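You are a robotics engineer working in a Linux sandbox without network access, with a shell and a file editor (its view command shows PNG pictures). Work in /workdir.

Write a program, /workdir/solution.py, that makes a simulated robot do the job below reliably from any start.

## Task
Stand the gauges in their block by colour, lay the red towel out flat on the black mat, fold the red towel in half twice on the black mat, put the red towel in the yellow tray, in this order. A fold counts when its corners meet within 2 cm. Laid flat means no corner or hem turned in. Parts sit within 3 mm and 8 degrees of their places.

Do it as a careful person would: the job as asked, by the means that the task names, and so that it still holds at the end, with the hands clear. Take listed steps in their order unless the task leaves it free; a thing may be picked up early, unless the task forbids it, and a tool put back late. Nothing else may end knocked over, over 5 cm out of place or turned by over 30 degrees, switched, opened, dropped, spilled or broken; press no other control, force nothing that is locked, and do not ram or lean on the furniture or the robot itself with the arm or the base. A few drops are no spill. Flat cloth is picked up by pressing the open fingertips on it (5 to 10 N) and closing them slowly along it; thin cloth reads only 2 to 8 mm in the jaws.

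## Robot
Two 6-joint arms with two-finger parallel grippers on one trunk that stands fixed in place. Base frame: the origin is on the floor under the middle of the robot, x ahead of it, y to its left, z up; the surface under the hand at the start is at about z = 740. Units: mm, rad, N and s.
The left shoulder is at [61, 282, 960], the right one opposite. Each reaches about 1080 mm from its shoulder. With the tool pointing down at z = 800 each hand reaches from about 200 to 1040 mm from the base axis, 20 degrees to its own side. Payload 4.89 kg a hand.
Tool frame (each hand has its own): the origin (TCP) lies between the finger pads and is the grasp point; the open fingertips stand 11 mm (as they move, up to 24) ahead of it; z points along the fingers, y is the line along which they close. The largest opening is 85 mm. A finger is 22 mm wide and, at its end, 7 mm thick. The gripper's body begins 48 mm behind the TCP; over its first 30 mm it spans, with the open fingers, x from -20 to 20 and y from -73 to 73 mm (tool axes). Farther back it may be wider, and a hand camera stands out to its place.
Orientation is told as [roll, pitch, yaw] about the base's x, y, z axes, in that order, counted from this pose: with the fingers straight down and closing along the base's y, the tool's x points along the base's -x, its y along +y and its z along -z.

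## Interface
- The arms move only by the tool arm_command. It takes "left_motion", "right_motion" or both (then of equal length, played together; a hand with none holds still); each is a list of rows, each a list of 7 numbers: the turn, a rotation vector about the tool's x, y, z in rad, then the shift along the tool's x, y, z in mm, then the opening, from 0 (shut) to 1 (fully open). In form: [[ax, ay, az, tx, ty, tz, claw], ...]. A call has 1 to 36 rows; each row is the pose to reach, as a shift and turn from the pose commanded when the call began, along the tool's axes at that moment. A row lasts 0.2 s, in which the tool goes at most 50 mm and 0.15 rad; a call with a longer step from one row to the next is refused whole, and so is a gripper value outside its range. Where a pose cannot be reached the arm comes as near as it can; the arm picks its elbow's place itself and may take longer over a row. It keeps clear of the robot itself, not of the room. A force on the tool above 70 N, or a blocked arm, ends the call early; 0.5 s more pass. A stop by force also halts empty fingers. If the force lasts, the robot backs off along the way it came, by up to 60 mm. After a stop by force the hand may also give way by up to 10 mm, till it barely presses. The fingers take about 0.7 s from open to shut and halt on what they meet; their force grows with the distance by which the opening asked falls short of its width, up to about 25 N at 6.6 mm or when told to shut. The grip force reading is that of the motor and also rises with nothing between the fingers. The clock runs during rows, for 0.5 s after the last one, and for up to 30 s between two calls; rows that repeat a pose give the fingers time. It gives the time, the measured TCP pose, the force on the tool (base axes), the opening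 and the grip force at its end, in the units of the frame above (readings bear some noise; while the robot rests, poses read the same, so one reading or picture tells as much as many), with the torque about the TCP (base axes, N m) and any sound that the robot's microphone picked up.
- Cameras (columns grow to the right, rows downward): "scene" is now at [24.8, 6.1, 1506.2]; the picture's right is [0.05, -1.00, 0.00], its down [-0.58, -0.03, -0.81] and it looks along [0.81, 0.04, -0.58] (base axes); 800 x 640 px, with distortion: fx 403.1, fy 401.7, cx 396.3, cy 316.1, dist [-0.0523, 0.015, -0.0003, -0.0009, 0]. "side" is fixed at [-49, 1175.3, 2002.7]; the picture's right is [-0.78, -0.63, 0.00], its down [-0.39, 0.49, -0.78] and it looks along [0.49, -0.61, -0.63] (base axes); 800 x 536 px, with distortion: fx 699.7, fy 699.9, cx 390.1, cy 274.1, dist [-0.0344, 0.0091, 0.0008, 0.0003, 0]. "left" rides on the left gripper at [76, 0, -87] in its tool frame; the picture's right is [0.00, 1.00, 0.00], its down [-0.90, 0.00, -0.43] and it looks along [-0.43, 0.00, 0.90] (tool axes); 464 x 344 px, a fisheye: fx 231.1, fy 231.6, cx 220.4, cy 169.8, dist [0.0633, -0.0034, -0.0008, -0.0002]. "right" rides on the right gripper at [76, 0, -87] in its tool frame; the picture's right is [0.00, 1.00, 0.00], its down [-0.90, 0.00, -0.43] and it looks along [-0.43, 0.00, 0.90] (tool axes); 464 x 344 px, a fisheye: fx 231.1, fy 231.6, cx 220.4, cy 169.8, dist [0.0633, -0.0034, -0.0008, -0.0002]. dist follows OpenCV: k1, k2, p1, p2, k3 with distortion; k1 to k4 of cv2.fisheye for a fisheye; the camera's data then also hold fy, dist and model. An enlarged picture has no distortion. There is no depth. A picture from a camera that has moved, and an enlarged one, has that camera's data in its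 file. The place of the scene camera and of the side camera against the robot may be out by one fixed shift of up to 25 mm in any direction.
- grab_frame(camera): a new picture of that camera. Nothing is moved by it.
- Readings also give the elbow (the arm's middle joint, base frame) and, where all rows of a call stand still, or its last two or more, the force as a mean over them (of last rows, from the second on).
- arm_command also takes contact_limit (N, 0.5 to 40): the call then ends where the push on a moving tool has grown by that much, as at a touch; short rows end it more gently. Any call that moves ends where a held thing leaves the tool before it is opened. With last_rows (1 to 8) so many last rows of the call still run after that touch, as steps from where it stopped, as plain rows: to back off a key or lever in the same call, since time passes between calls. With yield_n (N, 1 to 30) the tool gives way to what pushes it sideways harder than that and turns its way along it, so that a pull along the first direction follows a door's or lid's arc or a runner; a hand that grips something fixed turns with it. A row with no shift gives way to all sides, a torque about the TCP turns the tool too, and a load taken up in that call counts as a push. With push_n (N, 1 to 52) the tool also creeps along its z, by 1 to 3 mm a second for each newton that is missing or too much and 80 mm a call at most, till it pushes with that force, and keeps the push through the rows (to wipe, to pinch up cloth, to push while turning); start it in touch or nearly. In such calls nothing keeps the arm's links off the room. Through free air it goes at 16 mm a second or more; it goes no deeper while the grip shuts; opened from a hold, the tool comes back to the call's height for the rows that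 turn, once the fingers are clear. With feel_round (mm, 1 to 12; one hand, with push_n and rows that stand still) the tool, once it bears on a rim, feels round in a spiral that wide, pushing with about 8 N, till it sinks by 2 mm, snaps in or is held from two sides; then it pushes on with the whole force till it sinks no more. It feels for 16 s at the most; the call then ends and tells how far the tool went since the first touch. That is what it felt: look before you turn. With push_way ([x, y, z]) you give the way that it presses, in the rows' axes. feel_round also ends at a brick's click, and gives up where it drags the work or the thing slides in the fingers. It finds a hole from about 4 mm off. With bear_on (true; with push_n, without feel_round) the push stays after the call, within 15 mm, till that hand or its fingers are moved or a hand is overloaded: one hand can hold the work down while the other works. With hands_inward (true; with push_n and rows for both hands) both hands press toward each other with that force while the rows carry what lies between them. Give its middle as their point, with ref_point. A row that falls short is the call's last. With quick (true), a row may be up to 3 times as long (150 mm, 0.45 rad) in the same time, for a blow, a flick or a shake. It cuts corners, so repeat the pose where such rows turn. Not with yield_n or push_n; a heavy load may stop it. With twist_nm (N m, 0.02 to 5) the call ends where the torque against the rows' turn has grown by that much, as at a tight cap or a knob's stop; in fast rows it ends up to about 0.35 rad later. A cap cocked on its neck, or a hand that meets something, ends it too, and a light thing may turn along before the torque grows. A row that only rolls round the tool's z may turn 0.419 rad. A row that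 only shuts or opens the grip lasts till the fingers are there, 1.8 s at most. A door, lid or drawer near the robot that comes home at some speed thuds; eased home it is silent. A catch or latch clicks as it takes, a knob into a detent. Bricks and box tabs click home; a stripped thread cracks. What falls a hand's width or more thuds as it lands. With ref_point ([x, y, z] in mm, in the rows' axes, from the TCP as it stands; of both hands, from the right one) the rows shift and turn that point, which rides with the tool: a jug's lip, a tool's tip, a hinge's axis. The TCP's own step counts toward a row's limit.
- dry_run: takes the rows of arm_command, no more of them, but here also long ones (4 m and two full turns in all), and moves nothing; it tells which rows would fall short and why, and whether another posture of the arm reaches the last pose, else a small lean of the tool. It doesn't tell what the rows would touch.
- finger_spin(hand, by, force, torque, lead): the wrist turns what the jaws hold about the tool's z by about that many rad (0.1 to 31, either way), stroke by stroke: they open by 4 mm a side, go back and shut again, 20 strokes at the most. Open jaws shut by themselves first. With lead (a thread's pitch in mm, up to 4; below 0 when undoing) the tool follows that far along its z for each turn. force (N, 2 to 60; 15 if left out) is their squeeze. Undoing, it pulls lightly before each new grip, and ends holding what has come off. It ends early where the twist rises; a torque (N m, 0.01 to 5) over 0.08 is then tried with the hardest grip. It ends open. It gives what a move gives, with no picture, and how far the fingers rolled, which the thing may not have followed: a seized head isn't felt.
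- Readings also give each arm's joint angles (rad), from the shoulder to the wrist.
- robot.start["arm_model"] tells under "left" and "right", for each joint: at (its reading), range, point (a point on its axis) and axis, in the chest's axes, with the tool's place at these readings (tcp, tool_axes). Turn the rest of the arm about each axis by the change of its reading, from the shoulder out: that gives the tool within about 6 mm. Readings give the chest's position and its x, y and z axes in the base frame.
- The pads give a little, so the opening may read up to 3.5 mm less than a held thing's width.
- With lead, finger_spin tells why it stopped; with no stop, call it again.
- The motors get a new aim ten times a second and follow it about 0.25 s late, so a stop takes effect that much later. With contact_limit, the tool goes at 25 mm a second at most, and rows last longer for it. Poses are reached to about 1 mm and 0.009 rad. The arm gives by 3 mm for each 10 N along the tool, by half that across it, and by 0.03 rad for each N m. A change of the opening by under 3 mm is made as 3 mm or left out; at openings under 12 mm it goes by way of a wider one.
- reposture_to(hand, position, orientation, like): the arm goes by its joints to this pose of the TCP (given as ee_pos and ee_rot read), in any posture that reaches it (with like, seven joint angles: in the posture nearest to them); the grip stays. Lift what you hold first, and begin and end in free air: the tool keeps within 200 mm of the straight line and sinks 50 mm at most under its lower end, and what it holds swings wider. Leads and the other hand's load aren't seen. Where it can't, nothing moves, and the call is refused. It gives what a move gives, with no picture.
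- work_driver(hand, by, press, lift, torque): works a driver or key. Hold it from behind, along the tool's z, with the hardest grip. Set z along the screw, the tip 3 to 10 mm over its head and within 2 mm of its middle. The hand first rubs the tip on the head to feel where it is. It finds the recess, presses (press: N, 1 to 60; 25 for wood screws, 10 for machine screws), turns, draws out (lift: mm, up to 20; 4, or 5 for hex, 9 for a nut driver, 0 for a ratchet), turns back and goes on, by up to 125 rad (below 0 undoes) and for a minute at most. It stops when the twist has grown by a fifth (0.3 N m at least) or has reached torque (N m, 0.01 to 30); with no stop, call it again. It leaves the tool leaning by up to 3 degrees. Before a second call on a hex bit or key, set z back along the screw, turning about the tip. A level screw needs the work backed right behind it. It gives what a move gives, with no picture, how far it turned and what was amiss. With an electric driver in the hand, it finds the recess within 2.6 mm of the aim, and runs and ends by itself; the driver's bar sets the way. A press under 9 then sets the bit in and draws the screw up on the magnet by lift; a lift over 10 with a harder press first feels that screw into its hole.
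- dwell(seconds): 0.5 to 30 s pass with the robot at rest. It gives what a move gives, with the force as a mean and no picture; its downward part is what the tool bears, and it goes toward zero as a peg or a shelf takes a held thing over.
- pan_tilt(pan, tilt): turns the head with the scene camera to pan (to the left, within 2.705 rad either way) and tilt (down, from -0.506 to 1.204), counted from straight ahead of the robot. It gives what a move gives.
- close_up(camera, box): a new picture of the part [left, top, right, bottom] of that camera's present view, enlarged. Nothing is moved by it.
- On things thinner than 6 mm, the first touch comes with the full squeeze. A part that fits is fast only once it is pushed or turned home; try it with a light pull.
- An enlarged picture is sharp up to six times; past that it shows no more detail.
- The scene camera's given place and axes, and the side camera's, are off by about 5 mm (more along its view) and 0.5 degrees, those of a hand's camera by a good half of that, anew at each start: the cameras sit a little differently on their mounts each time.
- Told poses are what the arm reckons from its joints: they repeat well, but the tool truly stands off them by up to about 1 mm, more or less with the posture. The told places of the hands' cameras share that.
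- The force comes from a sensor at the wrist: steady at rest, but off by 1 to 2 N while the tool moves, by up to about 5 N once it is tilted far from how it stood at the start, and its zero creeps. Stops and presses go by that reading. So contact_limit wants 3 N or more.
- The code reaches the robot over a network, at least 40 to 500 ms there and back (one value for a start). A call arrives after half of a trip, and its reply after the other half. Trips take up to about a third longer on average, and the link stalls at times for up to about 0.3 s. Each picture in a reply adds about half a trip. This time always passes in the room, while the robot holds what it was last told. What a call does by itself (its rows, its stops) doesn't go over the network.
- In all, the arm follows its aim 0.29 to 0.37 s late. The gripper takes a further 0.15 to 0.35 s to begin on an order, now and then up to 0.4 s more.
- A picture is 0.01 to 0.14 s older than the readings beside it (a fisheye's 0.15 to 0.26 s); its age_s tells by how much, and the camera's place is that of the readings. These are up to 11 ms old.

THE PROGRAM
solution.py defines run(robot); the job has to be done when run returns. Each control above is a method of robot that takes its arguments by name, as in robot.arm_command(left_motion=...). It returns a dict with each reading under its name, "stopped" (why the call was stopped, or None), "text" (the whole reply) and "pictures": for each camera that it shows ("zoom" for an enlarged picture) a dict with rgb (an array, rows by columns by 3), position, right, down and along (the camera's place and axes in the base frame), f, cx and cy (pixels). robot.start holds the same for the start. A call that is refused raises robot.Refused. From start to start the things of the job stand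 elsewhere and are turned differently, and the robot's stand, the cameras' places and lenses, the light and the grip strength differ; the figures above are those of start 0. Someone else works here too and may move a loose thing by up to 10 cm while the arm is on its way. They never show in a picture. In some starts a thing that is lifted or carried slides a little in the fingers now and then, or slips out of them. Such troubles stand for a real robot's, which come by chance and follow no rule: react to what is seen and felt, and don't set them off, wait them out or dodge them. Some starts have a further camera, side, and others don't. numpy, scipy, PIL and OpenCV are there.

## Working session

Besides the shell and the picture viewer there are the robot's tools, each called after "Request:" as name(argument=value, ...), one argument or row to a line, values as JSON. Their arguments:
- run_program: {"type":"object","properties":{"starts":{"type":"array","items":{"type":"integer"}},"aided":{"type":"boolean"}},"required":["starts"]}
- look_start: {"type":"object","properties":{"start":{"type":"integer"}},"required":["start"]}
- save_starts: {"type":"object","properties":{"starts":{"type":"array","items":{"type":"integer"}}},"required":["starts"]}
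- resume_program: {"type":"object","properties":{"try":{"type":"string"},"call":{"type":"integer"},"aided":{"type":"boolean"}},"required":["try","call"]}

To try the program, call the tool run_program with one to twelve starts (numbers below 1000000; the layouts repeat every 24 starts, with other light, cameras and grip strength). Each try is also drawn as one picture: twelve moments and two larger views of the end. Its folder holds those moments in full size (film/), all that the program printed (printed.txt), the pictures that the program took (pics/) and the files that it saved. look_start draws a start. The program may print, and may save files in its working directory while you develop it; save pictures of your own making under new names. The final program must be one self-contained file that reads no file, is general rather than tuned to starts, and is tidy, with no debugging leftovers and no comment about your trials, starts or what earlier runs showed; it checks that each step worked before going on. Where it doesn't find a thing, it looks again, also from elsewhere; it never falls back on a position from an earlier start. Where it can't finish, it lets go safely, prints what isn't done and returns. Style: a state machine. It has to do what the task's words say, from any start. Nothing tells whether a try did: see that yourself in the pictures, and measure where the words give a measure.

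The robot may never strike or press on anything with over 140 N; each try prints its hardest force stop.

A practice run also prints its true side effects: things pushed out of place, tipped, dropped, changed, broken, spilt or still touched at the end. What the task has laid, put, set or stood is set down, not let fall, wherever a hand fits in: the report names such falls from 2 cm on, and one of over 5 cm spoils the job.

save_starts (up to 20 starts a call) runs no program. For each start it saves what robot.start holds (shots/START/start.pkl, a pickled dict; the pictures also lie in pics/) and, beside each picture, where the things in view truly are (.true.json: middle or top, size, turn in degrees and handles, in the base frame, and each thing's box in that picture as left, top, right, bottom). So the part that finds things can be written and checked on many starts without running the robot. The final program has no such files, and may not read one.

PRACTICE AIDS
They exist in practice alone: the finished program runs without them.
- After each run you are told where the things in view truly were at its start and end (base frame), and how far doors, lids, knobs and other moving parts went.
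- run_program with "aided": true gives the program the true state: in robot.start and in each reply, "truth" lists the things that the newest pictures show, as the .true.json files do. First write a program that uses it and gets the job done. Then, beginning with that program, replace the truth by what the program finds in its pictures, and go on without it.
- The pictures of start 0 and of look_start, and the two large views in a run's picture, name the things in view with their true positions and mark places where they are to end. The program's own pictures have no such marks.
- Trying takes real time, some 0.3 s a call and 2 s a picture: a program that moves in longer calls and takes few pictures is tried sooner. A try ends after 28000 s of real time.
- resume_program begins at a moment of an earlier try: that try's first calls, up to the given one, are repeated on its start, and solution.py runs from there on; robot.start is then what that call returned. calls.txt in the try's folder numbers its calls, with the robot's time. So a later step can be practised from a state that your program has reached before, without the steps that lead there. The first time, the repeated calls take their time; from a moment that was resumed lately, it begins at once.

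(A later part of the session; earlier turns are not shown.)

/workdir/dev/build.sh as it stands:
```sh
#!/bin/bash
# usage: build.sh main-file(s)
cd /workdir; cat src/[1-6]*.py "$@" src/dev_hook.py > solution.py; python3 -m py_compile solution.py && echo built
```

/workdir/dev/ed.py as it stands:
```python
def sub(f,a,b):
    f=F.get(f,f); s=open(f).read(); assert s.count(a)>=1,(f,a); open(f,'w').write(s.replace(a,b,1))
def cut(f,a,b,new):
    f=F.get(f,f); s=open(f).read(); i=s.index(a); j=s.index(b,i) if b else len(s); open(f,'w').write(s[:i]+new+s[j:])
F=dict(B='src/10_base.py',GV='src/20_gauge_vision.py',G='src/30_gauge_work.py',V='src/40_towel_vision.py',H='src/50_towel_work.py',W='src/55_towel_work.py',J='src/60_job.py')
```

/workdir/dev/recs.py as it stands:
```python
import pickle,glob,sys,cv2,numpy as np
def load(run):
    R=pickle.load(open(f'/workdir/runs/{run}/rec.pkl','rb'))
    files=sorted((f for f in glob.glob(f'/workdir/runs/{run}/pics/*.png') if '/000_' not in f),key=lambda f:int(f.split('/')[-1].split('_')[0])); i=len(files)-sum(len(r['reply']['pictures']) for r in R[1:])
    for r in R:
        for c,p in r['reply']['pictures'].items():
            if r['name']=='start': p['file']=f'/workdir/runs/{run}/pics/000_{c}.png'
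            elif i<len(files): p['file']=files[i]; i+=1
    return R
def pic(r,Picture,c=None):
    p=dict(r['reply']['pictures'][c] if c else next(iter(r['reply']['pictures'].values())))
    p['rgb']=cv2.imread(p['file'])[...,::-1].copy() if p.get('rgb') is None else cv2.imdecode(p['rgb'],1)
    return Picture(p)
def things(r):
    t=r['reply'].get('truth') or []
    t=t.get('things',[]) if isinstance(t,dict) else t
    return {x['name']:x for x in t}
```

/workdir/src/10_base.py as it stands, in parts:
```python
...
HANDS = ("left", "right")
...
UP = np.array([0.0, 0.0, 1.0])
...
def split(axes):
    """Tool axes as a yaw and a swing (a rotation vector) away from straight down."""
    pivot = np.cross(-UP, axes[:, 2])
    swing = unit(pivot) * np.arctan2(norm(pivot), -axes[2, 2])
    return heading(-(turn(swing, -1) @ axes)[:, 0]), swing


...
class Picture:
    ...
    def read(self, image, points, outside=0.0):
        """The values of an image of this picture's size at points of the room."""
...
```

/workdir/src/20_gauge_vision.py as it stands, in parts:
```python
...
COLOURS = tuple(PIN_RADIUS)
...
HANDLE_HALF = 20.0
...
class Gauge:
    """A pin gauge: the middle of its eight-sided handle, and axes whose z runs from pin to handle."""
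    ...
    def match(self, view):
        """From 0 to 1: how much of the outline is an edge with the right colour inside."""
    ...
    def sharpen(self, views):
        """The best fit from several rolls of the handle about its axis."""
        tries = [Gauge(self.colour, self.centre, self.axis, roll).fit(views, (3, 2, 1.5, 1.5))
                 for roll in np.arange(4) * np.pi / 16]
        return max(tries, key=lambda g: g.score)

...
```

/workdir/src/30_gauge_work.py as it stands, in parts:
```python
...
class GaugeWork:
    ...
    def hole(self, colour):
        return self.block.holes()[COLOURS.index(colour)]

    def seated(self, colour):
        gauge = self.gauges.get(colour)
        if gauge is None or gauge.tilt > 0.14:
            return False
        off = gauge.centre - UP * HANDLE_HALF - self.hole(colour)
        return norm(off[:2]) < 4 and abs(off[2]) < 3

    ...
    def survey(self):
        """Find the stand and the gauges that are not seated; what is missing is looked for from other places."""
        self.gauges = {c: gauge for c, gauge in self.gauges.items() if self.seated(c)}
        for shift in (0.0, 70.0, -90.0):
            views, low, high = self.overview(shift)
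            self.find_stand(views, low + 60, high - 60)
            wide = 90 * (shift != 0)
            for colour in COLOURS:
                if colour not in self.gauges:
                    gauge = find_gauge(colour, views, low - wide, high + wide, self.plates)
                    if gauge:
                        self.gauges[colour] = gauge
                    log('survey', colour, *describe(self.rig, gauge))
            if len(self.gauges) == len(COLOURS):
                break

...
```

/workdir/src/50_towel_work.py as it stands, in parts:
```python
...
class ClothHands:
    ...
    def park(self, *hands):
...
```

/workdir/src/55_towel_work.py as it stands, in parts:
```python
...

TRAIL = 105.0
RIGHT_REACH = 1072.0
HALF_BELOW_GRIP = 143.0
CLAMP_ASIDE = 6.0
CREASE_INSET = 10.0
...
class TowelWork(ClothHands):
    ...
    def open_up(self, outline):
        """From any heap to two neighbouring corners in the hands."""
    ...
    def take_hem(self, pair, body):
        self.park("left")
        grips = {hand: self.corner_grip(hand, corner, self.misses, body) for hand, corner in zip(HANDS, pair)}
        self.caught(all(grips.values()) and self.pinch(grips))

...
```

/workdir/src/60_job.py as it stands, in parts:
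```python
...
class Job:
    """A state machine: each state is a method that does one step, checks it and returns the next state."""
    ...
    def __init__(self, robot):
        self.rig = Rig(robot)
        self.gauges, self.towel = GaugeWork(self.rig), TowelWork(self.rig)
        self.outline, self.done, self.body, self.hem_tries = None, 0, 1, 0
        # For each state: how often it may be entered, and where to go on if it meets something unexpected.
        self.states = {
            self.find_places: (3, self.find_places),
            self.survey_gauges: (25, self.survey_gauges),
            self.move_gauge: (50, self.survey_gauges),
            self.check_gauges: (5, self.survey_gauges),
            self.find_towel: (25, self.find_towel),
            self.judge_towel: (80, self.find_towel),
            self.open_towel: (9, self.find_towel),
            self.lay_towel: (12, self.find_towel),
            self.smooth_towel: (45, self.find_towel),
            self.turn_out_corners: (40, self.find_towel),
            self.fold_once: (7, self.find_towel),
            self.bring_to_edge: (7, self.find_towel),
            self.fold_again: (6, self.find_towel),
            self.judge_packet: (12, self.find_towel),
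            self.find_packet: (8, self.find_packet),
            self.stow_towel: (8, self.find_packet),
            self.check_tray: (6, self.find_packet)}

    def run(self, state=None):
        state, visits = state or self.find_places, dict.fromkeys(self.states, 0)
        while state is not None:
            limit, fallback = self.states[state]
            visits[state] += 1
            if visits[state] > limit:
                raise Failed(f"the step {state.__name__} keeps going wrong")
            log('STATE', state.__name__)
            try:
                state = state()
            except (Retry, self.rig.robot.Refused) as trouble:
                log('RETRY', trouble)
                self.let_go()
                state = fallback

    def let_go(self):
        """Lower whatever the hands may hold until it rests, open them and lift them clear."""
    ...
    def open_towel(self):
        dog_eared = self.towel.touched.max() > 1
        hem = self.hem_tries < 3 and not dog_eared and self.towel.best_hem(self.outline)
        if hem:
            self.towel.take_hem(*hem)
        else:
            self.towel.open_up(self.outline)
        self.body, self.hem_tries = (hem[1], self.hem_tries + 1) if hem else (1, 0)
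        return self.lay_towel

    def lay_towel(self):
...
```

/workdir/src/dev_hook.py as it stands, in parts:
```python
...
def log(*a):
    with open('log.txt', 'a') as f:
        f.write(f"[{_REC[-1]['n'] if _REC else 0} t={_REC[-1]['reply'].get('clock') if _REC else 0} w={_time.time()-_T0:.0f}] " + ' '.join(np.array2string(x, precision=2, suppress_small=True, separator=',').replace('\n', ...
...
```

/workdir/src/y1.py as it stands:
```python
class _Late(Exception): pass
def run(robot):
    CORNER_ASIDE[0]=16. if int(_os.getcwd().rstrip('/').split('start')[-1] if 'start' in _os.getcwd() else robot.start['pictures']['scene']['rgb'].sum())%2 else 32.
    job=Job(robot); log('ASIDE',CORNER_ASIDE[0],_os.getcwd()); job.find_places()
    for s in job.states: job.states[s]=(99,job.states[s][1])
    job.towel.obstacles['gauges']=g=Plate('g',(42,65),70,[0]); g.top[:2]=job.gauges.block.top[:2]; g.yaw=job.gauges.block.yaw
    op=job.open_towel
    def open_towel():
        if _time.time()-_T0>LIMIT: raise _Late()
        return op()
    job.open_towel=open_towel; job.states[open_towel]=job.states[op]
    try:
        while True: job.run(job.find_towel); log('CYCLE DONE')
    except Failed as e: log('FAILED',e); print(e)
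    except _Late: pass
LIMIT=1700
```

```bash
cd /workdir && python3 - <<'E'
exec(open('dev/ed.py').read())
sub('W','TRAIL = 105.0','TRAIL = 92.0')
sub('W','CLAMP_ASIDE = 6.0','CLAMP_ASIDE = 2.5')
sub('J','''        if hem:
            self.towel.take_hem(*hem)
        else:
            self.towel.open_up(self.outline)
        self.body, self.hem_tries = (hem[1], self.hem_tries + 1) if hem else (1, 0)
''','''        if hem:
            self.body, self.hem_tries = hem[1], self.hem_tries + 1
            self.towel.take_hem(*hem)
        else:
            self.towel.open_up(self.outline)
            self.body, self.hem_tries = 1, 0
''')
sub('J','self.find_towel: (25,','self.find_towel: (40,')
sub('J','self.judge_towel: (80,','self.judge_towel: (150,')
sub('J','self.open_towel: (9,','self.open_towel: (22,')
sub('J','self.lay_towel: (12,','self.lay_towel: (22,')
sub('J','self.smooth_towel: (45,','self.smooth_towel: (70,')
sub('J','''            except (Retry, self.rig.robot.Refused) as trouble:
                log('RETRY', trouble)
''','''            except (Retry, ValueError, self.rig.robot.Refused) as trouble:
                log('RETRY', trouble, '' if isinstance(trouble, Retry) else _tb.format_exc())
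''')
sub('G','''        for colour in COLOURS:
            self.gauges[colour] = Gauge(colour, self.hole(colour) + UP * HANDLE_HALF, UP).sharpen(views)
''','''        for colour in COLOURS:
            if self.seated(colour) and self.gauges[colour].score > 0:
                continue
            self.gauges[colour] = Gauge(colour, self.hole(colour) + UP * HANDLE_HALF, UP).sharpen(views)
''')
E
cat > src/main.py <<'E'


def run(robot):
    job = Job(robot)
    try:
        job.run()
    except Failed as trouble:
        job.let_go()
        job.towel.park(*HANDS)
        print(f"Stopped, since {trouble}. Not done: {'; '.join(Job.STEPS[job.done:])}.")
E
sed -i 's/    CORNER_ASIDE\[0\]=.*$//; s/log(.ASIDE.,CORNER_ASIDE\[0\],_os.getcwd()); //' src/y1.py; head -5 src/y1.py
dev/build.sh src/main.py && python3 dev/k1.py | cut -c1-150 | head -24
```

```text
class _Late(Exception): pass
def run(robot):

    job=Job(robot); job.find_places()
    for s in job.states: job.states[s]=(99,job.states[s][1])
built
0 0.0 yaw [-29. -48. -54. -51. -43.] z [20 20 31 52 56 53 47 40 32 24] 20.0 lean 0.36 off [56. 29.] L [ 888.   58. 1078.] 73
1 2.0 yaw [-15. -28. -36. -40. -41.] z [20 20 23 41 56 54 48 41 33 24] 20.0 lean 0.8 off [39. 29.] L [ 908.   15. 1076.] 65
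2 20.0 yaw [-27. -43. -47. -41. -30.] z [20 20 20 33 56 55 49 41 33 24] 20.0 lean 0.76 off [59. 21.] L [ 899.   61. 1078.] 77
3 31.0 yaw [-27. -41. -42. -33. -19.] z [20 20 20 31 54 52 46 39 32 24] 20.0 lean 0.8 off [32. 45.] L [ 904.  163. 1078.] 98
4 8.0 yaw [-23. -38. -43. -42. -35.] z [20 20 22 43 56 55 49 42 33 24] 20.0 lean 0.8 off [47. 31.] L [ 903.   13. 1078.] 66
5 -8.0 yaw [-18. -33. -43. -48. -51.] z [20 20 25 45 56 55 49 42 33 24] 20.0 lean 0.6 off [56. 29.] L [ 899.   11. 1078.] 64
6 6.0 yaw [-22. -38. -44. -43. -37.] z [20 20 22 43 56 56 49 42 33 24] 20.0 lean 0.8 off [42. 30.] L [ 904.   63. 1079.] 80
7 5.0 yaw [-19. -32. -39. -41. -38.] z [20 20 36 54 56 54 48 41 33 24] 20.0 lean 0.8 off [56. 29.] L [ 903.   63. 1076.] 77
8 -15.0 yaw [-15. -29. -41. -50. -58.] z [20 20 20 36 56 55 49 42 33 24] 20.0 lean 0.56 off [56. 29.] L [ 900.   62. 1078.] 78
9 -3.0 yaw [-19. -34. -43. -46. -46.] z [20 36 52 56 56 51 46 39 31 24] 20.0 lean 0.44 off [56. 29.] L [ 894.   60. 1074.] 72
10 4.0 yaw [-19. -33. -40. -42. -39.] z [20 22 39 56 56 54 48 41 32 24] 20.0 lean 0.68 off [56. 29.] L [ 901.   62. 1076.] 76
11 3.0 yaw [-23. -39. -45. -45. -40.] z [20 28 46 56 56 51 46 39 31 24] 20.0 lean 0.44 off [56. 29.] L [ 891.  159. 1078.] 89
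12 4.0 yaw [-23. -39. -45. -45. -39.] z [20 20 35 55 56 53 47 40 32 24] 20.0 lean 0.56 off [56. 29.] L [ 896.   10. 1076.] 62
13 7.0 yaw [-24. -39. -45. -43. -36.] z [20 20 28 48 56 54 48 41 33 24] 20.0 lean 0.68 off [56. 29.] L [ 899.   11. 1077.] 63
14 4.0 yaw [-24. -40. -46. -45. -39.] z [20 20 31 51 56 54 48 41 33 24] 20.0 lean 0.6 off [56. 29.] L [ 897.  -39. 1077.] 46
15 -3.0 yaw [-21. -37. -45. -48. -46.] z [20 25 41 56 56 53 47 40 32 24] 20.0 lean 0.48 off [56. 29.] L [ 896.   60. 1077.] 75
16 29.0 yaw [-30. -45. -46. -37. -21.] z [20 20 20 36 56 54 47 40 32 24] 20.0 lean 0.76 off [59. 21.] L [ 899.   61. 1076.] 76
17 17.0 yaw [-24. -39. -43. -40. -33.] z [20 20 20 30 53 55 49 41 33 24] 20.0 lean 0.8 off [40. 31.] L [ 905.   64. 1078.] 80
18 5.0 yaw [-24. -39. -45. -44. -38.] z [20 20 28 48 56 55 48 41 33 24] 20.0 lean 0.64 off [56. 29.] L [ 897.  111. 1079.] 88
19 3.0 yaw [-26. -43. -49. -47. -40.] z [20 20 33 54 56 53 47 40 32 24] 20.0 lean 0.48 off [56. 29.] L [ 892.  109. 1078.] 84
20 8.0 yaw [-20. -34. -40. -40. -35.] z [20 22 40 56 56 53 47 40 32 24] 20.0 lean 0.68 off [56. 29.] L [ 901.   62. 1074.] 75
21 -11.0 yaw [-20. -36. -46. -52. -54.] z [20 21 40 56 56 53 47 40 32 24] 20.0 lean 0.36 off [56. 29.] L [ 892.    9. 1077.] 60
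22 21.0 yaw [-27. -43. -46. -40. -29.] z [20 20 20 37 56 54 48 41 33 24] 20.0 lean 0.72 off [59. 21.] L [ 899.   61. 1077.] 77
23 -12.0 yaw [-15. -28. -40. -49. -55.] z [20 20 20 40 56 55 48 41 33 24] 20.0 lean 0.6 off [56. 29.] L [ 901.   62. 1077.] 78
```

Request:
run_program(
  starts=[60,61,62,63,64,65,66,67,68,69,70,71],
  aided=true,
)

```text
start 60: the program ran to its end; ended at 622 s after 262 calls; force stops 0; side effects: none; picture: runs/043_start60/film.png
truly, at the start (base frame, mm): red pin gauge middle [720.0, 352.0, 750.0], turned -171.0 degrees; orange pin gauge middle [835.0, 232.0, 770.0], turned -93.0 degrees; yellow pin gauge middle [740.0, 226.0, 770.0], turned 31.0 degrees; green pin gauge middle [889.0, 414.0, 770.0], turned 106.0 degrees; blue pin gauge middle [641.0, 282.0, 770.0], turned 36.0 degrees; black pin gauge middle [844.0, 316.0, 770.0], turned -160.0 degrees; red towel middle [731.0, -421.0, 760.0], its own corners [[736.0, -445.0, 741.0], [773.0, -498.0, 754.0], [716.0, -472.0, 770.0], [645.0, -348.0, 741.0]], 22% lying open; black mat top [850.0, -20.0, 742.0], turned -90.0 degrees; towel tray top [1034.0, -405.0, 744.0], turned -86.0 degrees
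truly, at the end (base frame, mm): red pin gauge middle [947.0, 370.0, 779.0], turned 82.0 degrees; orange pin gauge middle [947.0, 320.0, 779.0], turned -98.0 degrees; yellow pin gauge middle [948.0, 270.0, 779.0], turned 26.0 degrees; green pin gauge middle [893.0, 370.0, 779.0], turned 109.0 degrees; blue pin gauge middle [893.0, 320.0, 779.0], turned 27.0 degrees; black pin gauge middle [893.0, 270.0, 779.0], turned -155.0 degrees; red towel middle [1046.0, -409.0, 751.0], its own corners [[999.0, -316.0, 747.0], [981.0, -318.0, 745.0], [982.0, -320.0, 747.0], [978.0, -330.0, 745.0]], 25% lying open; black mat top [850.0, -20.0, 742.0], turned -90.0 degrees; towel tray top [1034.0, -405.0, 744.0], turned -86.0 degrees

start 61: the program ran to its end; ended at 1852 s after 611 calls; force stops 0; side effects: none; picture: runs/043_start61/film.png
truly, at the start (base frame, mm): red pin gauge middle [665.0, 309.0, 750.0], turned -160.0 degrees; orange pin gauge middle [807.0, 270.0, 774.0], turned -90.0 degrees; yellow pin gauge middle [822.0, 217.0, 770.0], turned -104.0 degrees; green pin gauge middle [871.0, 444.0, 770.0], turned 13.0 degrees; blue pin gauge middle [699.0, 385.0, 751.0], turned -87.0 degrees; black pin gauge middle [851.0, 347.0, 770.0], turned -146.0 degrees; red towel middle [751.0, -390.0, 759.0], its own corners [[748.0, -426.0, 741.0], [770.0, -482.0, 761.0], [744.0, -448.0, 767.0], [736.0, -293.0, 741.0]], 24% lying open; black mat top [850.0, -20.0, 742.0], turned -90.0 degrees; towel tray top [1049.0, -409.0, 744.0], turned -83.0 degrees; grey drip stand middle [780.0, 320.0, 752.0], turned -90.0 degrees
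truly, at the end (base frame, mm): red pin gauge middle [948.0, 369.0, 779.0], turned 89.0 degrees; orange pin gauge middle [947.0, 319.0, 779.0], turned -107.0 degrees; yellow pin gauge middle [948.0, 269.0, 779.0], turned -106.0 degrees; green pin gauge middle [894.0, 370.0, 779.0], turned 3.0 degrees; blue pin gauge middle [893.0, 319.0, 779.0], turned -118.0 degrees; black pin gauge middle [894.0, 269.0, 779.0], turned -146.0 degrees; red towel middle [1058.0, -413.0, 752.0], its own corners [[992.0, -332.0, 745.0], [981.0, -347.0, 747.0], [983.0, -329.0, 745.0], [981.0, -333.0, 745.0]], 24% lying open; black mat top [850.0, -20.0, 742.0], turned -90.0 degrees; towel tray top [1049.0, -409.0, 744.0], turned -83.0 degrees

start 62: the program ran to its end; ended at 991 s after 354 calls; force stops 0; side effects: none; picture: runs/043_start62/film.png
truly, at the start (base frame, mm): red pin gauge middle [717.0, 318.0, 750.0], turned -177.0 degrees; orange pin gauge middle [807.0, 220.0, 774.0], turned -90.0 degrees; yellow pin gauge middle [670.0, 206.0, 770.0], turned -164.0 degrees; green pin gauge middle [848.0, 299.0, 770.0], turned -2.0 degrees; blue pin gauge middle [671.0, 351.0, 770.0], turned -129.0 degrees; black pin gauge middle [847.0, 239.0, 770.0], turned 3.0 degrees; red towel middle [739.0, -460.0, 759.0], its own corners [[736.0, -489.0, 741.0], [766.0, -545.0, 762.0], [738.0, -514.0, 766.0], [676.0, -359.0, 741.0]], 24% lying open; black mat top [850.0, -70.0, 742.0], turned -90.0 degrees; towel tray top [1039.0, -463.0, 744.0], turned -86.0 degrees
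truly, at the end (base frame, mm): red pin gauge middle [948.0, 319.0, 779.0], turned 81.0 degrees; orange pin gauge middle [947.0, 269.0, 779.0], turned -72.0 degrees; yellow pin gauge middle [947.0, 219.0, 779.0], turned -149.0 degrees; green pin gauge middle [893.0, 319.0, 779.0], turned -3.0 degrees; blue pin gauge middle [893.0, 269.0, 779.0], turned -148.0 degrees; black pin gauge middle [893.0, 219.0, 779.0], turned 15.0 degrees; red towel middle [1047.0, -473.0, 750.0], its own corners [[988.0, -379.0, 754.0], [976.0, -391.0, 747.0], [973.0, -389.0, 745.0], [989.0, -393.0, 751.0]], 25% lying open; black mat top [850.0, -70.0, 742.0], turned -90.0 degrees; towel tray top [1039.0, -463.0, 744.0], turned -86.0 degrees

start 63: the program ran to its end; ended at 798 s after 295 calls; force stops 0; side effects: none; picture: runs/043_start63/film.png
truly, at the start (base frame, mm): red pin gauge middle [695.0, 390.0, 750.0], turned -10.0 degrees; orange pin gauge middle [794.0, 289.0, 774.0], turned 66.0 degrees; yellow pin gauge middle [656.0, 305.0, 770.0], turned 142.0 degrees; green pin gauge middle [845.0, 394.0, 770.0], turned -7.0 degrees; blue pin gauge middle [666.0, 487.0, 770.0], turned -97.0 degrees; black pin gauge middle [807.0, 370.0, 774.0], turned -90.0 degrees; red towel middle [736.0, -324.0, 759.0], its own corners [[728.0, -344.0, 741.0], [739.0, -409.0, 754.0], [745.0, -402.0, 757.0], [690.0, -201.0, 741.0]], 25% lying open; black mat top [850.0, 30.0, 742.0], turned -90.0 degrees; towel tray top [1032.0, -359.0, 744.0], turned -93.0 degrees; grey drip stand middle [780.0, 370.0, 752.0], turned -90.0 degrees; yellow tray middle [1032.0, -359.0, 755.0], turned -93.0 degrees
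truly, at the end (base frame, mm): red pin gauge middle [948.0, 419.0, 779.0], turned 85.0 degrees; orange pin gauge middle [947.0, 370.0, 779.0], turned 63.0 degrees; yellow pin gauge middle [947.0, 320.0, 779.0], turned 162.0 degrees; green pin gauge middle [893.0, 420.0, 779.0], turned -7.0 degrees; blue pin gauge middle [893.0, 370.0, 779.0], turned -76.0 degrees; black pin gauge middle [894.0, 319.0, 779.0], turned -78.0 degrees; red towel middle [1053.0, -371.0, 750.0], its own corners [[995.0, -282.0, 746.0], [993.0, -282.0, 745.0], [986.0, -284.0, 751.0], [990.0, -283.0, 746.0]], 25% lying open; black mat top [850.0, 30.0, 742.0], turned -90.0 degrees; towel tray top [1032.0, -359.0, 744.0], turned -93.0 degrees

start 64: the program ran to its end; ended at 989 s after 405 calls; force stops 0; side effects: none; picture: runs/043_start64/film.png
truly, at the start (base frame, mm): red pin gauge middle [662.0, 322.0, 750.0], turned -4.0 degrees; orange pin gauge middle [839.0, 320.0, 750.0], turned 165.0 degrees; yellow pin gauge middle [733.0, 267.0, 770.0], turned -72.0 degrees; green pin gauge middle [848.0, 441.0, 765.0], turned -108.0 degrees; blue pin gauge middle [737.0, 517.0, 770.0], turned -99.0 degrees; black pin gauge middle [850.0, 382.0, 767.0], turned -142.0 degrees; red towel middle [736.0, -328.0, 760.0], its own corners [[728.0, -345.0, 741.0], [735.0, -409.0, 752.0], [726.0, -402.0, 758.0], [689.0, -218.0, 741.0]], 22% lying open; black mat top [850.0, 30.0, 742.0], turned -90.0 degrees; towel tray top [1047.0, -350.0, 744.0], turned -61.0 degrees; grey drip stand middle [780.0, 370.0, 752.0], turned -90.0 degrees
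truly, at the end (base frame, mm): red pin gauge middle [948.0, 420.0, 779.0], turned 82.0 degrees; orange pin gauge middle [948.0, 370.0, 779.0], turned -134.0 degrees; yellow pin gauge middle [947.0, 319.0, 779.0], turned -72.0 degrees; green pin gauge middle [893.0, 420.0, 779.0], turned -117.0 degrees; blue pin gauge middle [894.0, 369.0, 779.0], turned -82.0 degrees; black pin gauge middle [894.0, 320.0, 779.0], turned -142.0 degrees; red towel middle [1054.0, -365.0, 750.0], its own corners [[959.0, -317.0, 748.0], [948.0, -322.0, 751.0], [951.0, -336.0, 747.0], [960.0, -318.0, 745.0]], 26% lying open; black mat top [850.0, 30.0, 742.0], turned -90.0 degrees; towel tray top [1047.0, -350.0, 744.0], turned -61.0 degrees; grey drip stand middle [776.0, 371.0, 752.0], turned -87.0 degrees

start 65: the program ran to its end; ended at 651 s after 262 calls; force stops 0; side effects: none; picture: runs/043_start65/film.png
truly, at the start (base frame, mm): red pin gauge middle [672.0, 420.0, 750.0], turned -118.0 degrees; orange pin gauge middle [803.0, 279.0, 770.0], turned 3.0 degrees; yellow pin gauge middle [654.0, 304.0, 770.0], turned 25.0 degrees; green pin gauge middle [851.0, 451.0, 770.0], turned -49.0 degrees; blue pin gauge middle [864.0, 501.0, 770.0], turned -54.0 degrees; black pin gauge middle [849.0, 375.0, 767.0], turned 81.0 degrees; red towel middle [741.0, -337.0, 757.0], its own corners [[732.0, -360.0, 741.0], [742.0, -421.0, 760.0], [743.0, -411.0, 761.0], [688.0, -219.0, 741.0]], 26% lying open; black mat top [850.0, 30.0, 742.0], turned -90.0 degrees; towel tray top [1082.0, -358.0, 744.0], turned -73.0 degrees; grey drip stand middle [780.0, 370.0, 752.0], turned -90.0 degrees
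truly, at the end (base frame, mm): red pin gauge middle [947.0, 420.0, 779.0], turned 101.0 degrees; orange pin gauge middle [947.0, 370.0, 779.0], turned -3.0 degrees; yellow pin gauge middle [947.0, 319.0, 779.0], turned 46.0 degrees; green pin gauge middle [893.0, 420.0, 779.0], turned -61.0 degrees; blue pin gauge middle [894.0, 369.0, 779.0], turned -69.0 degrees; black pin gauge middle [894.0, 320.0, 779.0], turned 82.0 degrees; red towel middle [1075.0, -357.0, 749.0], its own corners [[1006.0, -279.0, 748.0], [988.0, -284.0, 745.0], [988.0, -290.0, 746.0], [1001.0, -282.0, 746.0]], 27% lying open; black mat top [850.0, 30.0, 742.0], turned -90.0 degrees; towel tray top [1082.0, -358.0, 744.0], turned -73.0 degrees

start 66: the program ran to its end; ended at 1712 s after 603 calls; force stops 0; side effects: none; picture: runs/043_start66/film.png
truly, at the start (base frame, mm): red pin gauge middle [679.0, 400.0, 750.0], turned 178.0 degrees; orange pin gauge middle [853.0, 381.0, 770.0], turned 19.0 degrees; yellow pin gauge middle [639.0, 354.0, 770.0], turned -21.0 degrees; green pin gauge middle [816.0, 569.0, 770.0], turned 15.0 degrees; blue pin gauge middle [643.0, 463.0, 770.0], turned -166.0 degrees; black pin gauge middle [807.0, 420.0, 774.0], turned -90.0 degrees; red towel middle [730.0, -286.0, 761.0], its own corners [[725.0, -307.0, 741.0], [732.0, -373.0, 746.0], [707.0, -360.0, 754.0], [716.0, -189.0, 741.0]], 21% lying open; black mat top [850.0, 80.0, 742.0], turned -90.0 degrees; towel tray top [1047.0, -329.0, 744.0], turned -85.0 degrees
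truly, at the end (base frame, mm): red pin gauge middle [947.0, 470.0, 779.0], turned 94.0 degrees; orange pin gauge middle [947.0, 420.0, 779.0], turned 5.0 degrees; yellow pin gauge middle [948.0, 370.0, 779.0], turned -40.0 degrees; green pin gauge middle [893.0, 469.0, 779.0], turned 31.0 degrees; blue pin gauge middle [894.0, 420.0, 779.0], turned -160.0 degrees; black pin gauge middle [893.0, 370.0, 779.0], turned -80.0 degrees; red towel middle [713.0, -8.0, 760.0], its own corners [[587.0, 16.0, 733.0], [755.0, -130.0, 754.0], [661.0, 96.0, 745.0], [752.0, 73.0, 746.0]], 29% lying open; black mat top [850.0, 80.0, 742.0], turned -90.0 degrees; towel tray top [1047.0, -329.0, 744.0], turned -85.0 degrees; grey drip stand middle [780.0, 420.0, 752.0], turned -90.0 degrees
Stopped, since the step open_towel keeps going wrong. Not done: the towel has not been laid out flat; the towel is not folded twice; the towel is not in the tray.

start 67: the program ran to its end; ended at 1093 s after 367 calls; force stops 0; side effects: none; picture: runs/043_start67/film.png
truly, at the start (base frame, mm): red pin gauge middle [661.0, 396.0, 750.0], turned -28.0 degrees; orange pin gauge middle [759.0, 321.0, 770.0], turned 68.0 degrees; yellow pin gauge middle [699.0, 333.0, 770.0], turned 28.0 degrees; green pin gauge middle [822.0, 554.0, 770.0], turned -19.0 degrees; blue pin gauge middle [696.0, 460.0, 770.0], turned -178.0 degrees; black pin gauge middle [807.0, 420.0, 774.0], turned -90.0 degrees; red towel middle [715.0, -297.0, 759.0], its own corners [[717.0, -323.0, 741.0], [747.0, -388.0, 755.0], [733.0, -385.0, 758.0], [677.0, -176.0, 741.0]], 25% lying open; black mat top [850.0, 80.0, 742.0], turned -90.0 degrees; towel tray top [1018.0, -332.0, 744.0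], turned -87.0 degrees; grey drip stand middle [780.0, 420.0, 752.0], turned -90.0 degrees
truly, at the end (base frame, mm): red pin gauge middle [947.0, 469.0, 779.0], turned 84.0 degrees; orange pin gauge middle [948.0, 419.0, 779.0], turned 58.0 degrees; yellow pin gauge middle [948.0, 369.0, 779.0], turned 37.0 degrees; green pin gauge middle [893.0, 469.0, 779.0], turned -41.0 degrees; blue pin gauge middle [893.0, 420.0, 779.0], turned 160.0 degrees; black pin gauge middle [893.0, 370.0, 779.0], turned -80.0 degrees; red towel middle [1016.0, -346.0, 750.0], its own corners [[941.0, -264.0, 751.0], [953.0, -262.0, 746.0], [959.0, -259.0, 748.0], [942.0, -262.0, 750.0]], 26% lying open; black mat top [850.0, 80.0, 742.0], turned -90.0 degrees; towel tray top [1018.0, -332.0, 744.0], turned -87.0 degrees; grey drip stand middle [780.0, 420.0, 752.0], turned -90.0 degrees

start 68: the program ran to its end; ended at 1387 s after 485 calls; force stops 0; side effects: none; picture: runs/043_start68/film.png
truly, at the start (base frame, mm): red pin gauge middle [685.0, 406.0, 750.0], turned 40.0 degrees; orange pin gauge middle [808.0, 280.0, 770.0], turned -73.0 degrees; yellow pin gauge middle [700.0, 307.0, 770.0], turned -113.0 degrees; green pin gauge middle [851.0, 431.0, 770.0], turned 24.0 degrees; blue pin gauge middle [644.0, 462.0, 770.0], turned -42.0 degrees; black pin gauge middle [807.0, 370.0, 774.0], turned -90.0 degrees; red towel middle [730.0, -377.0, 759.0], its own corners [[723.0, -392.0, 741.0], [742.0, -458.0, 755.0], [747.0, -462.0, 751.0], [676.0, -271.0, 741.0]], 23% lying open; black mat top [850.0, 30.0, 742.0], turned -90.0 degrees; towel tray top [1047.0, -327.0, 744.0], turned -82.0 degrees; grey drip stand middle [780.0, 370.0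, 752.0], turned -90.0 degrees
truly, at the end (base frame, mm): red pin gauge middle [948.0, 420.0, 779.0], turned -166.0 degrees; orange pin gauge middle [947.0, 370.0, 779.0], turned -75.0 degrees; yellow pin gauge middle [947.0, 319.0, 779.0], turned -125.0 degrees; green pin gauge middle [893.0, 419.0, 779.0], turned 17.0 degrees; blue pin gauge middle [894.0, 370.0, 779.0], turned -34.0 degrees; black pin gauge middle [893.0, 320.0, 779.0], turned -75.0 degrees; red towel middle [1058.0, -336.0, 751.0], its own corners [[989.0, -253.0, 757.0], [990.0, -252.0, 747.0], [989.0, -249.0, 745.0], [992.0, -272.0, 765.0]], 24% lying open; black mat top [850.0, 30.0, 742.0], turned -90.0 degrees; towel tray top [1047.0, -327.0, 744.0], turned -82.0 degrees

start 69: the program ran to its end; ended at 637 s after 310 calls; force stops 0; side effects: none; picture: runs/043_start69/film.png
truly, at the start (base frame, mm): red pin gauge middle [689.0, 347.0, 751.0], turned -85.0 degrees; orange pin gauge middle [822.0, 216.0, 770.0], turned 70.0 degrees; yellow pin gauge middle [762.0, 220.0, 770.0], turned -48.0 degrees; green pin gauge middle [792.0, 383.0, 774.0], turned -79.0 degrees; blue pin gauge middle [654.0, 301.0, 770.0], turned 25.0 degrees; black pin gauge middle [833.0, 385.0, 751.0], turned 168.0 degrees; red towel middle [718.0, -393.0, 759.0], its own corners [[713.0, -412.0, 741.0], [721.0, -473.0, 747.0], [734.0, -501.0, 741.0], [696.0, -283.0, 741.0]], 21% lying open; black mat top [850.0, -20.0, 742.0], turned -90.0 degrees; towel tray top [1015.0, -412.0, 744.0], turned -101.0 degrees; grey drip stand middle [775.0, 328.0, 752.0], turned -79.0 degrees
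truly, at the end (base frame, mm): red pin gauge middle [947.0, 369.0, 779.0], turned -160.0 degrees; orange pin gauge middle [948.0, 319.0, 779.0], turned 71.0 degrees; yellow pin gauge middle [947.0, 270.0, 779.0], turned -37.0 degrees; green pin gauge middle [893.0, 369.0, 779.0], turned -67.0 degrees; blue pin gauge middle [893.0, 319.0, 779.0], turned 17.0 degrees; black pin gauge middle [833.0, 385.0, 751.0], turned 168.0 degrees; red towel middle [718.0, -393.0, 759.0], its own corners [[713.0, -412.0, 741.0], [721.0, -473.0, 747.0], [734.0, -501.0, 741.0], [696.0, -283.0, 741.0]], 21% lying open; black mat top [850.0, -20.0, 742.0], turned -90.0 degrees; towel tray top [1015.0, -412.0, 744.0], turned -101.0 degrees
Stopped, since the step check_gauges keeps going wrong. Not done: the gauges are not all standing in their block; the towel has not been laid out flat; the towel is not folded twice; the towel is not in the tray.

start 70: the program ran to its end; ended at 704 s after 280 calls; force stops 0; side effects: none; picture: runs/043_start70/film.png
truly, at the start (base frame, mm): red pin gauge middle [716.0, 361.0, 750.0], turned -164.0 degrees; orange pin gauge middle [840.0, 319.0, 774.0], turned -90.0 degrees; yellow pin gauge middle [738.0, 278.0, 770.0], turned 155.0 degrees; green pin gauge middle [840.0, 419.0, 774.0], turned -90.0 degrees; blue pin gauge middle [863.0, 491.0, 770.0], turned -4.0 degrees; black pin gauge middle [840.0, 369.0, 774.0], turned -90.0 degrees; red towel middle [737.0, -334.0, 761.0], its own corners [[725.0, -372.0, 741.0], [768.0, -419.0, 764.0], [785.0, -398.0, 760.0], [668.0, -281.0, 755.0]], 23% lying open; black mat top [850.0, 30.0, 742.0], turned -90.0 degrees; towel tray top [1048.0, -356.0, 744.0],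 turned -69.0 degrees; grey drip stand middle [813.0, 369.0, 752.0], turned -90.0 degrees
truly, at the end (base frame, mm): red pin gauge middle [947.0, 420.0, 779.0], turned 94.0 degrees; orange pin gauge middle [947.0, 370.0, 779.0], turned -106.0 degrees; yellow pin gauge middle [947.0, 320.0, 779.0], turned 152.0 degrees; green pin gauge middle [893.0, 420.0, 779.0], turned -90.0 degrees; blue pin gauge middle [893.0, 370.0, 779.0], turned -17.0 degrees; black pin gauge middle [893.0, 319.0, 779.0], turned -71.0 degrees; red towel middle [1059.0, -362.0, 751.0], its own corners [[969.0, -297.0, 750.0], [982.0, -296.0, 749.0], [987.0, -291.0, 749.0], [968.0, -295.0, 749.0]], 25% lying open; black mat top [850.0, 30.0, 742.0], turned -90.0 degrees; towel tray top [1048.0, -356.0, 744.0], turned -69.0 degrees

start 71: the program ran to its end; ended at 965 s after 347 calls; force stops 0; side effects: none; picture: runs/043_start71/film.png
truly, at the start (base frame, mm): red pin gauge middle [697.0, 430.0, 750.0], turned -162.0 degrees; orange pin gauge middle [807.0, 320.0, 774.0], turned -90.0 degrees; yellow pin gauge middle [662.0, 305.0, 770.0], turned 8.0 degrees; green pin gauge middle [846.0, 481.0, 770.0], turned 123.0 degrees; blue pin gauge middle [788.0, 509.0, 770.0], turned -142.0 degrees; black pin gauge middle [844.0, 373.0, 770.0], turned -134.0 degrees; red towel middle [705.0, -336.0, 758.0], its own corners [[702.0, -371.0, 741.0], [709.0, -428.0, 752.0], [688.0, -401.0, 765.0], [666.0, -216.0, 741.0]], 25% lying open; black mat top [850.0, 30.0, 742.0], turned -90.0 degrees; towel tray top [1059.0, -357.0, 744.0], turned -102.0 degrees; grey drip stand middle [780.0, 370.0, 752.0], turned -90.0 degrees
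truly, at the end (base frame, mm): red pin gauge middle [948.0, 419.0, 779.0], turned 96.0 degrees; orange pin gauge middle [947.0, 370.0, 779.0], turned -73.0 degrees; yellow pin gauge middle [947.0, 320.0, 779.0], turned 28.0 degrees; green pin gauge middle [893.0, 419.0, 779.0], turned 113.0 degrees; blue pin gauge middle [893.0, 370.0, 779.0], turned -120.0 degrees; black pin gauge middle [893.0, 319.0, 779.0], turned -117.0 degrees; red towel middle [1059.0, -364.0, 752.0], its own corners [[993.0, -269.0, 745.0], [993.0, -294.0, 757.0], [1000.0, -280.0, 761.0], [998.0, -280.0, 760.0]], 25% lying open; black mat top [850.0, 30.0, 742.0], turned -90.0 degrees; towel tray top [1059.0, -357.0, 744.0], turned -102.0 degrees
```

```bash
cd /workdir; for s in 60 61 62 63 64 65 66 67 68 69 70 71; do echo "== $s"; grep -h -E "halves|once|laid|stroked|unclamped|twice|regrip|at rim|in tray|stowed" runs/043_start$s/log.txt | grep -v STATE | sed -E 's/^\[([0-9]+)[^]]*\] ([a-z]+)( rim| tray)? [^E]*(ERR.=[0-9]+).*/\1:\2 \4/' | sed 's/ERR//' | tr '\n' ' '; echo; done; python3 dev/seq.py 043 60 61 62 63 64 65 66 67 68 70 71 | cut -c1-900
```

```text
== 60
223:halves 1=18 229:once 1=16 237:laid 2=24 242:stroked 2=26 244:unclamped 2=26 248:twice 2=26 253:regrip 2=24 254:at 2=24 256:in 2=25 261:stowed 2=25 
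== 61
264:halves 1=7 270:once 1=7 278:laid 2=52 283:stroked 2=40 285:unclamped 2=40 289:twice 2=33 572:halves 1=17 578:once 1=13 586:laid 2=20 591:stroked 2=20 593:unclamped 2=21 597:twice 2=20 602:regrip 2=20 603:at 2=20 605:in 2=19 610:stowed 2=19 
== 62
315:halves 1=15 321:once 1=9 329:laid 2=23 334:stroked 2=15 336:unclamped 2=15 340:twice 2=15 345:regrip 2=17 346:at 2=17 348:in 2=20 353:stowed 2=20 
== 63
256:halves 1=9 262:once 1=8 270:laid 2=20 275:stroked 2=20 277:unclamped 2=20 281:twice 2=18 286:regrip 2=17 287:at 2=16 289:in 2=10 294:stowed 2=10 
== 64
366:halves 1=10 372:once 1=13 380:laid 2=41 385:stroked 2=32 387:unclamped 2=31 391:twice 2=29 396:regrip 2=25 397:at 2=28 399:in 2=20 404:stowed 2=21 
== 65
223:halves 1=8 229:once 1=5 237:laid 2=29 242:stroked 2=25 244:unclamped 2=25 248:twice 2=25 253:regrip 2=19 254:at 2=20 256:in 2=22 261:stowed 2=21 
== 66

== 67
212:halves 1=7 218:once 1=5 226:laid 2=48 231:stroked 2=38 233:unclamped 2=41 237:twice 2=37 328:halves 1=5 334:once 1=7 342:laid 2=21 347:stroked 2=19 349:unclamped 2=18 353:twice 2=19 358:regrip 2=19 359:at 2=19 361:in 2=19 366:stowed 2=19 
== 68
204:halves 1=6 210:once 1=6 218:laid 2=44 223:stroked 2=31 225:unclamped 2=31 229:twice 2=29 445:halves 1=15 451:once 1=14 459:laid 2=36 464:stroked 2=30 466:unclamped 2=30 470:twice 2=30 476:regrip 2=28 477:at 2=27 479:in 2=31 484:stowed 2=31 
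== 69

== 70
241:halves 1=9 247:once 1=8 255:laid 2=37 260:stroked 2=21 262:unclamped 2=21 266:twice 2=20 271:regrip 2=21 272:at 2=21 274:in 2=20 279:stowed 2=19 
== 71
308:halves 1=10 314:once 1=20 322:laid 2=26 327:stroked 2=20 329:unclamped 2=18 333:twice 2=15 338:regrip 2=22 339:at 2=25 341:in 2=29 346:stowed 2=28 
60 205smo:1FL10^2,2NL12^0 211smo: 217BRl:
61 240lay:0NL19^6,1FL16^7 246smo: 252BRl: 258BRl: 446smo:0FR10^2,1FL14^4,3NR43^0 452smo:1FL26^0,3NR24^0 560lay:1NR10^0,2NL23^2,3FL22^10 566smo:3FL19^13
62 296smo:0FL14^0,1FR12^0 303BRlr:0FL17^0,1FR17^0 309smo:0FL16^0,1FR15^0
63 230lay:3FL38^0 236smo: 244BRr:1NR11^2,3FL10^0 250smo:
64 348smo:0FR16^4,3NR3^9 354smo:3NR1^9 360BRl:3NR3^9
65 209smo: 215BRl:
66 202smo:3FL21^0 208BRl:3FL24^0 214BRl:3FL25^0 220BRl:3FL25^0 226smo: 232smo:3FL18^0 238smo: 275smo: 281BRl:2FR1^7,3FL18^0 287BRl:2FR1^7,3FL26^0 293smo:2FR2^6,3FL15^0 299smo:2FR1^6,3FL20^0 305smo:2FR2^7
67 206smo: 304smo:0NL31^0,2FR1^8 310smo:2FR5^9 316BRl:2FR5^9 322BRl:2FR3^9
68 192smo:0FR0^6 198BRl:0FR0^6 334smo:1NR56^22,3FL2^7 340BRl:1NR56^22,3FL2^7 360smo:1FR21^0,3NL3^10 367BRlr:1FR18^0,3NL1^8 377BRr:1FR14^0,3NL3^8 383smo:3NL2^8 389smo:3NL0^8 395smo:3NL4^9 432smo:3NL22^8 439BRlr:3NL6^10
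70 228smo: 235BRlr:
71 206smo:2FR2^8,3FL23^0 212BRl:2FR4^8,3FL20^0 218BRl:2FR4^8,3FL36^0 224BRl:2FR4^8,3FL36^0 230smo:2FR1^7,3FL28^0 236smo:2FR4^9,3FL25^0 242smo:2FR1^6,3FL26^0 288smo:1NL11^4,3FR13^18 294BRl:1NL9^5,3FR12^18 302BRr:1NL9^5,3FR12^18
```

```bash
cd /workdir && cat dev/pk.py; cat > dev/f2.py <<'E'
import sys,re,glob,numpy as np
np.set_printoptions(linewidth=200)
for f in sorted(glob.glob(f'runs/{sys.argv[1]}_start*/log.txt')):
    ids=None
    for l in open(f):
        m=re.match(r'\[(\d+) [^\]]*\] (once|laid|stroked|unclamped|twice|clamped) .*\| (\[\[.*\]\])',l)
        if not m: continue
        c=np.array(eval(m[3]),float)
        if m[2]=='once':
            o=np.argsort(-c[:,1]); L=sorted(o[:2],key=lambda i:c[i,0]); R=sorted(o[2:],key=lambda i:-c[i,0]); ids=L+R   # outer(top) first
            print(f[-10:-8],m[1],'once L',(c[L[0]]-c[L[1]]).astype(int),'R',(c[R[1]]-c[R[0]]).astype(int),'y',c[ids,1].astype(int),'z',c[ids,2].astype(int),end=' ')
        elif m[2]=='clamped': print('clamp',l.split('clamped')[1].split(']')[0].split(',')[1])
        elif m[2] in('laid','twice'):
            d=c[ids]-c[ids[3]]*[1,1,0]-[0,0,742]; print('    ',m[1],m[2],d.astype(int).tolist())
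E
python3 dev/f2.py 043
```

```text
"""pk.py run:call ... : the packet seen from above with true corners"""
import sys,glob,re,numpy as np,cv2,pickle; sys.path[:0]=['/workdir','/workdir/dev']
import recs, solution as S
tiles=[]
for a in sys.argv[1:]:
    name,*ns=a.split(':'); R=recs.load(name)
    for n in map(int,ns):
        z=dict(R[n]['reply']['pictures']['zoom']); z['rgb']=cv2.imread(z['file'])[:,:,::-1]; v=S.Picture(z)
        C=np.array(recs.things(R[n])['red towel']['own_corners']); c=C.mean(0)
        g=S.level_grid(c[:2]-(45,195),c[:2]+(195,45),0.65,745); im=np.clip(v.read(v.rgb,g)[::-1,::-1,::-1]*1.4,0,255).astype(np.uint8).copy()
        for k,p in enumerate(C):
            q=(v.on_level(v.pixel(p),745)-g[-1,-1])/-0.65; cv2.circle(im,(int(q[1]),int(q[0])),2,(0,255,0),1); cv2.putText(im,str(k),(int(q[1])-12,int(q[0])+4),0,0.35,(0,255,0),1)
        cv2.putText(im,f'{name[-2:]}:{n} e{S.norm(C[:,None]-C).max():.0f}',(2,14),0,0.5,(0,255,255),1); tiles.append(im)
tiles+=[np.zeros_like(tiles[0])]*(-len(tiles)%4)
cv2.imwrite('/workdir/dev/v.png',np.vstack([np.hstack(tiles[i:i+4]) for i in range(0,len(tiles),4)]))
60 229 once L [-2  2  1] R [-11   8  -8] y [ 180  178 -151 -143] z [729 728 738 730] clamp  14.7
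     237 laid [[6, 13, 16], [4, 17, 13], [19, 0, 16], [0, 0, 2]]
     248 twice [[1, 13, 3], [-1, 14, 1], [19, 18, 4], [0, 0, 1]]
61 270 once L [-5 -2  5] R [-4  2  4] y [ 183  185 -142 -140] z [737 732 732 736] clamp  21.5
     278 laid [[-29, -38, 4], [-16, -5, 1], [3, 3, 2], [0, 0, 1]]
     289 twice [[-26, -10, 2], [-18, -1, 1], [3, 5, 2], [0, 0, 1]]
61 578 once L [-1 11 -2] R [-8 10 -1] y [ 187  176 -145 -135] z [732 734 739 738] clamp  17.3
     586 laid [[3, 15, 3], [1, 14, 1], [11, 16, 1], [0, 0, 5]]
     597 twice [[1, 18, 2], [-1, 13, 1], [12, 16, 1], [0, 0, 4]]
62 321 once L [-7 -3  2] R [-1 -9  1] y [ 129  132 -190 -199] z [731 729 734 735] clamp -37.6
     329 laid [[-3, -17, 6], [1, 5, 10], [0, -3, 2], [0, 0, 1]]
     340 twice [[1, 4, 8], [3, 11, 7], [0, -3, 3], [0, 0, 1]]
63 262 once L [-5  6  3] R [-2  4  2] y [ 196  190 -134 -130] z [740 737 740 742] clamp  32.2
     270 laid [[-16, -5, 4], [-12, -4, 1], [3, 2, 2], [0, 0, 1]]
     281 twice [[-15, -1, 4], [-13, -4, 1], [3, 2, 2], [0, 0, 1]]
64 372 once L [ 0  3 -1] R [-3  2 12] y [ 191  188 -134 -132] z [731 732 732 744] clamp  25.4
     380 laid [[-19, -5, 5], [-25, -32, 1], [-2, -4, 3], [0, 0, 1]]
     391 twice [[-20, -6, 5], [-23, -18, 1], [-2, -2, 4], [0, 0, 1]]
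65 229 once L [-1  0  1] R [-4  3  0] y [ 192  192 -135 -132] z [729 728 728 728] clamp  27.4
     237 laid [[-19, -9, 1], [-18, -4, 1], [7, 3, 4], [0, 0, 3]]
     248 twice [[-17, -3, 3], [-18, -3, 1], [6, 3, 4], [0, 0, 3]]
67 218 once L [-3 -2  1] R [-5  1  0] y [ 198  200 -126 -125] z [742 741 736 736] clamp  36.7
     226 laid [[-27, -35, 4], [-14, -10, 10], [3, 2, 3], [0, 0, 2]]
     237 twice [[-27, -21, 5], [-15, -9, 9], [3, 1, 3], [0, 0, 1]]
67 334 once L [-2  4  0] R [-7  1  2] y [ 199  195 -126 -125] z [732 732 728 730] clamp  34. 
     342 laid [[-9, -5, 11], [-10, -7, 10], [7, 4, 6], [0, 0, 2]]
     353 twice [[-5, 2, 8], [-10, -3, 7], [7, 5, 5], [0, 0, 2]]
68 210 once L [-3 -2  0] R [-6  1  1] y [ 193  195 -133 -132] z [735 735 725 726] clamp  29.6
     218 laid [[-23, -35, 1], [-11, -4, 3], [4, 0, 5], [0, 0, 4]]
     229 twice [[-21, -13, 1], [-12, -4, 1], [4, 1, 4], [0, 0, 4]]
68 451 once L [-1 -8 11] R [-6 -4  3] y [ 187  195 -129 -133] z [749 738 744 747] clamp  26.9
     459 laid [[-10, -29, 19], [-7, -3, 10], [1, -4, 3], [0, 0, 1]]
     470 twice [[-8, -23, 19], [-10, -7, 7], [1, -3, 3], [0, 0, 1]]
70 247 once L [-2 -1 -2] R [-5  6 -2] y [ 190  191 -136 -130] z [733 735 737 735] clamp  27.1
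     255 laid [[-14, -4, 11], [-21, -22, 1], [5, 4, 6], [0, 0, 6]]
     266 twice [[-14, 0, 2], [-15, 1, 4], [5, 4, 5], [0, 0, 4]]
71 314 once L [-5 -7  3] R [-14  -8  11] y [ 189  196 -126 -134] z [741 738 725 736] clamp  27. 
     322 laid [[-8, -23, 11], [-1, -1, 14], [1, -4, 9], [0, 0, 1]]
     333 twice [[-5, -5, 14], [-6, -4, 10], [0, -2, 6], [0, 0, 1]]
```

```bash
cd /workdir && python3 dev/pk.py 043_start60:248 043_start61:289 043_start61:597 043_start62:340 043_start63:281 043_start64:391 043_start65:248 043_start67:237 043_start67:353 043_start68:229 043_start68:470 043_start70:266 043_start71:333
```

```text
(no output)
```

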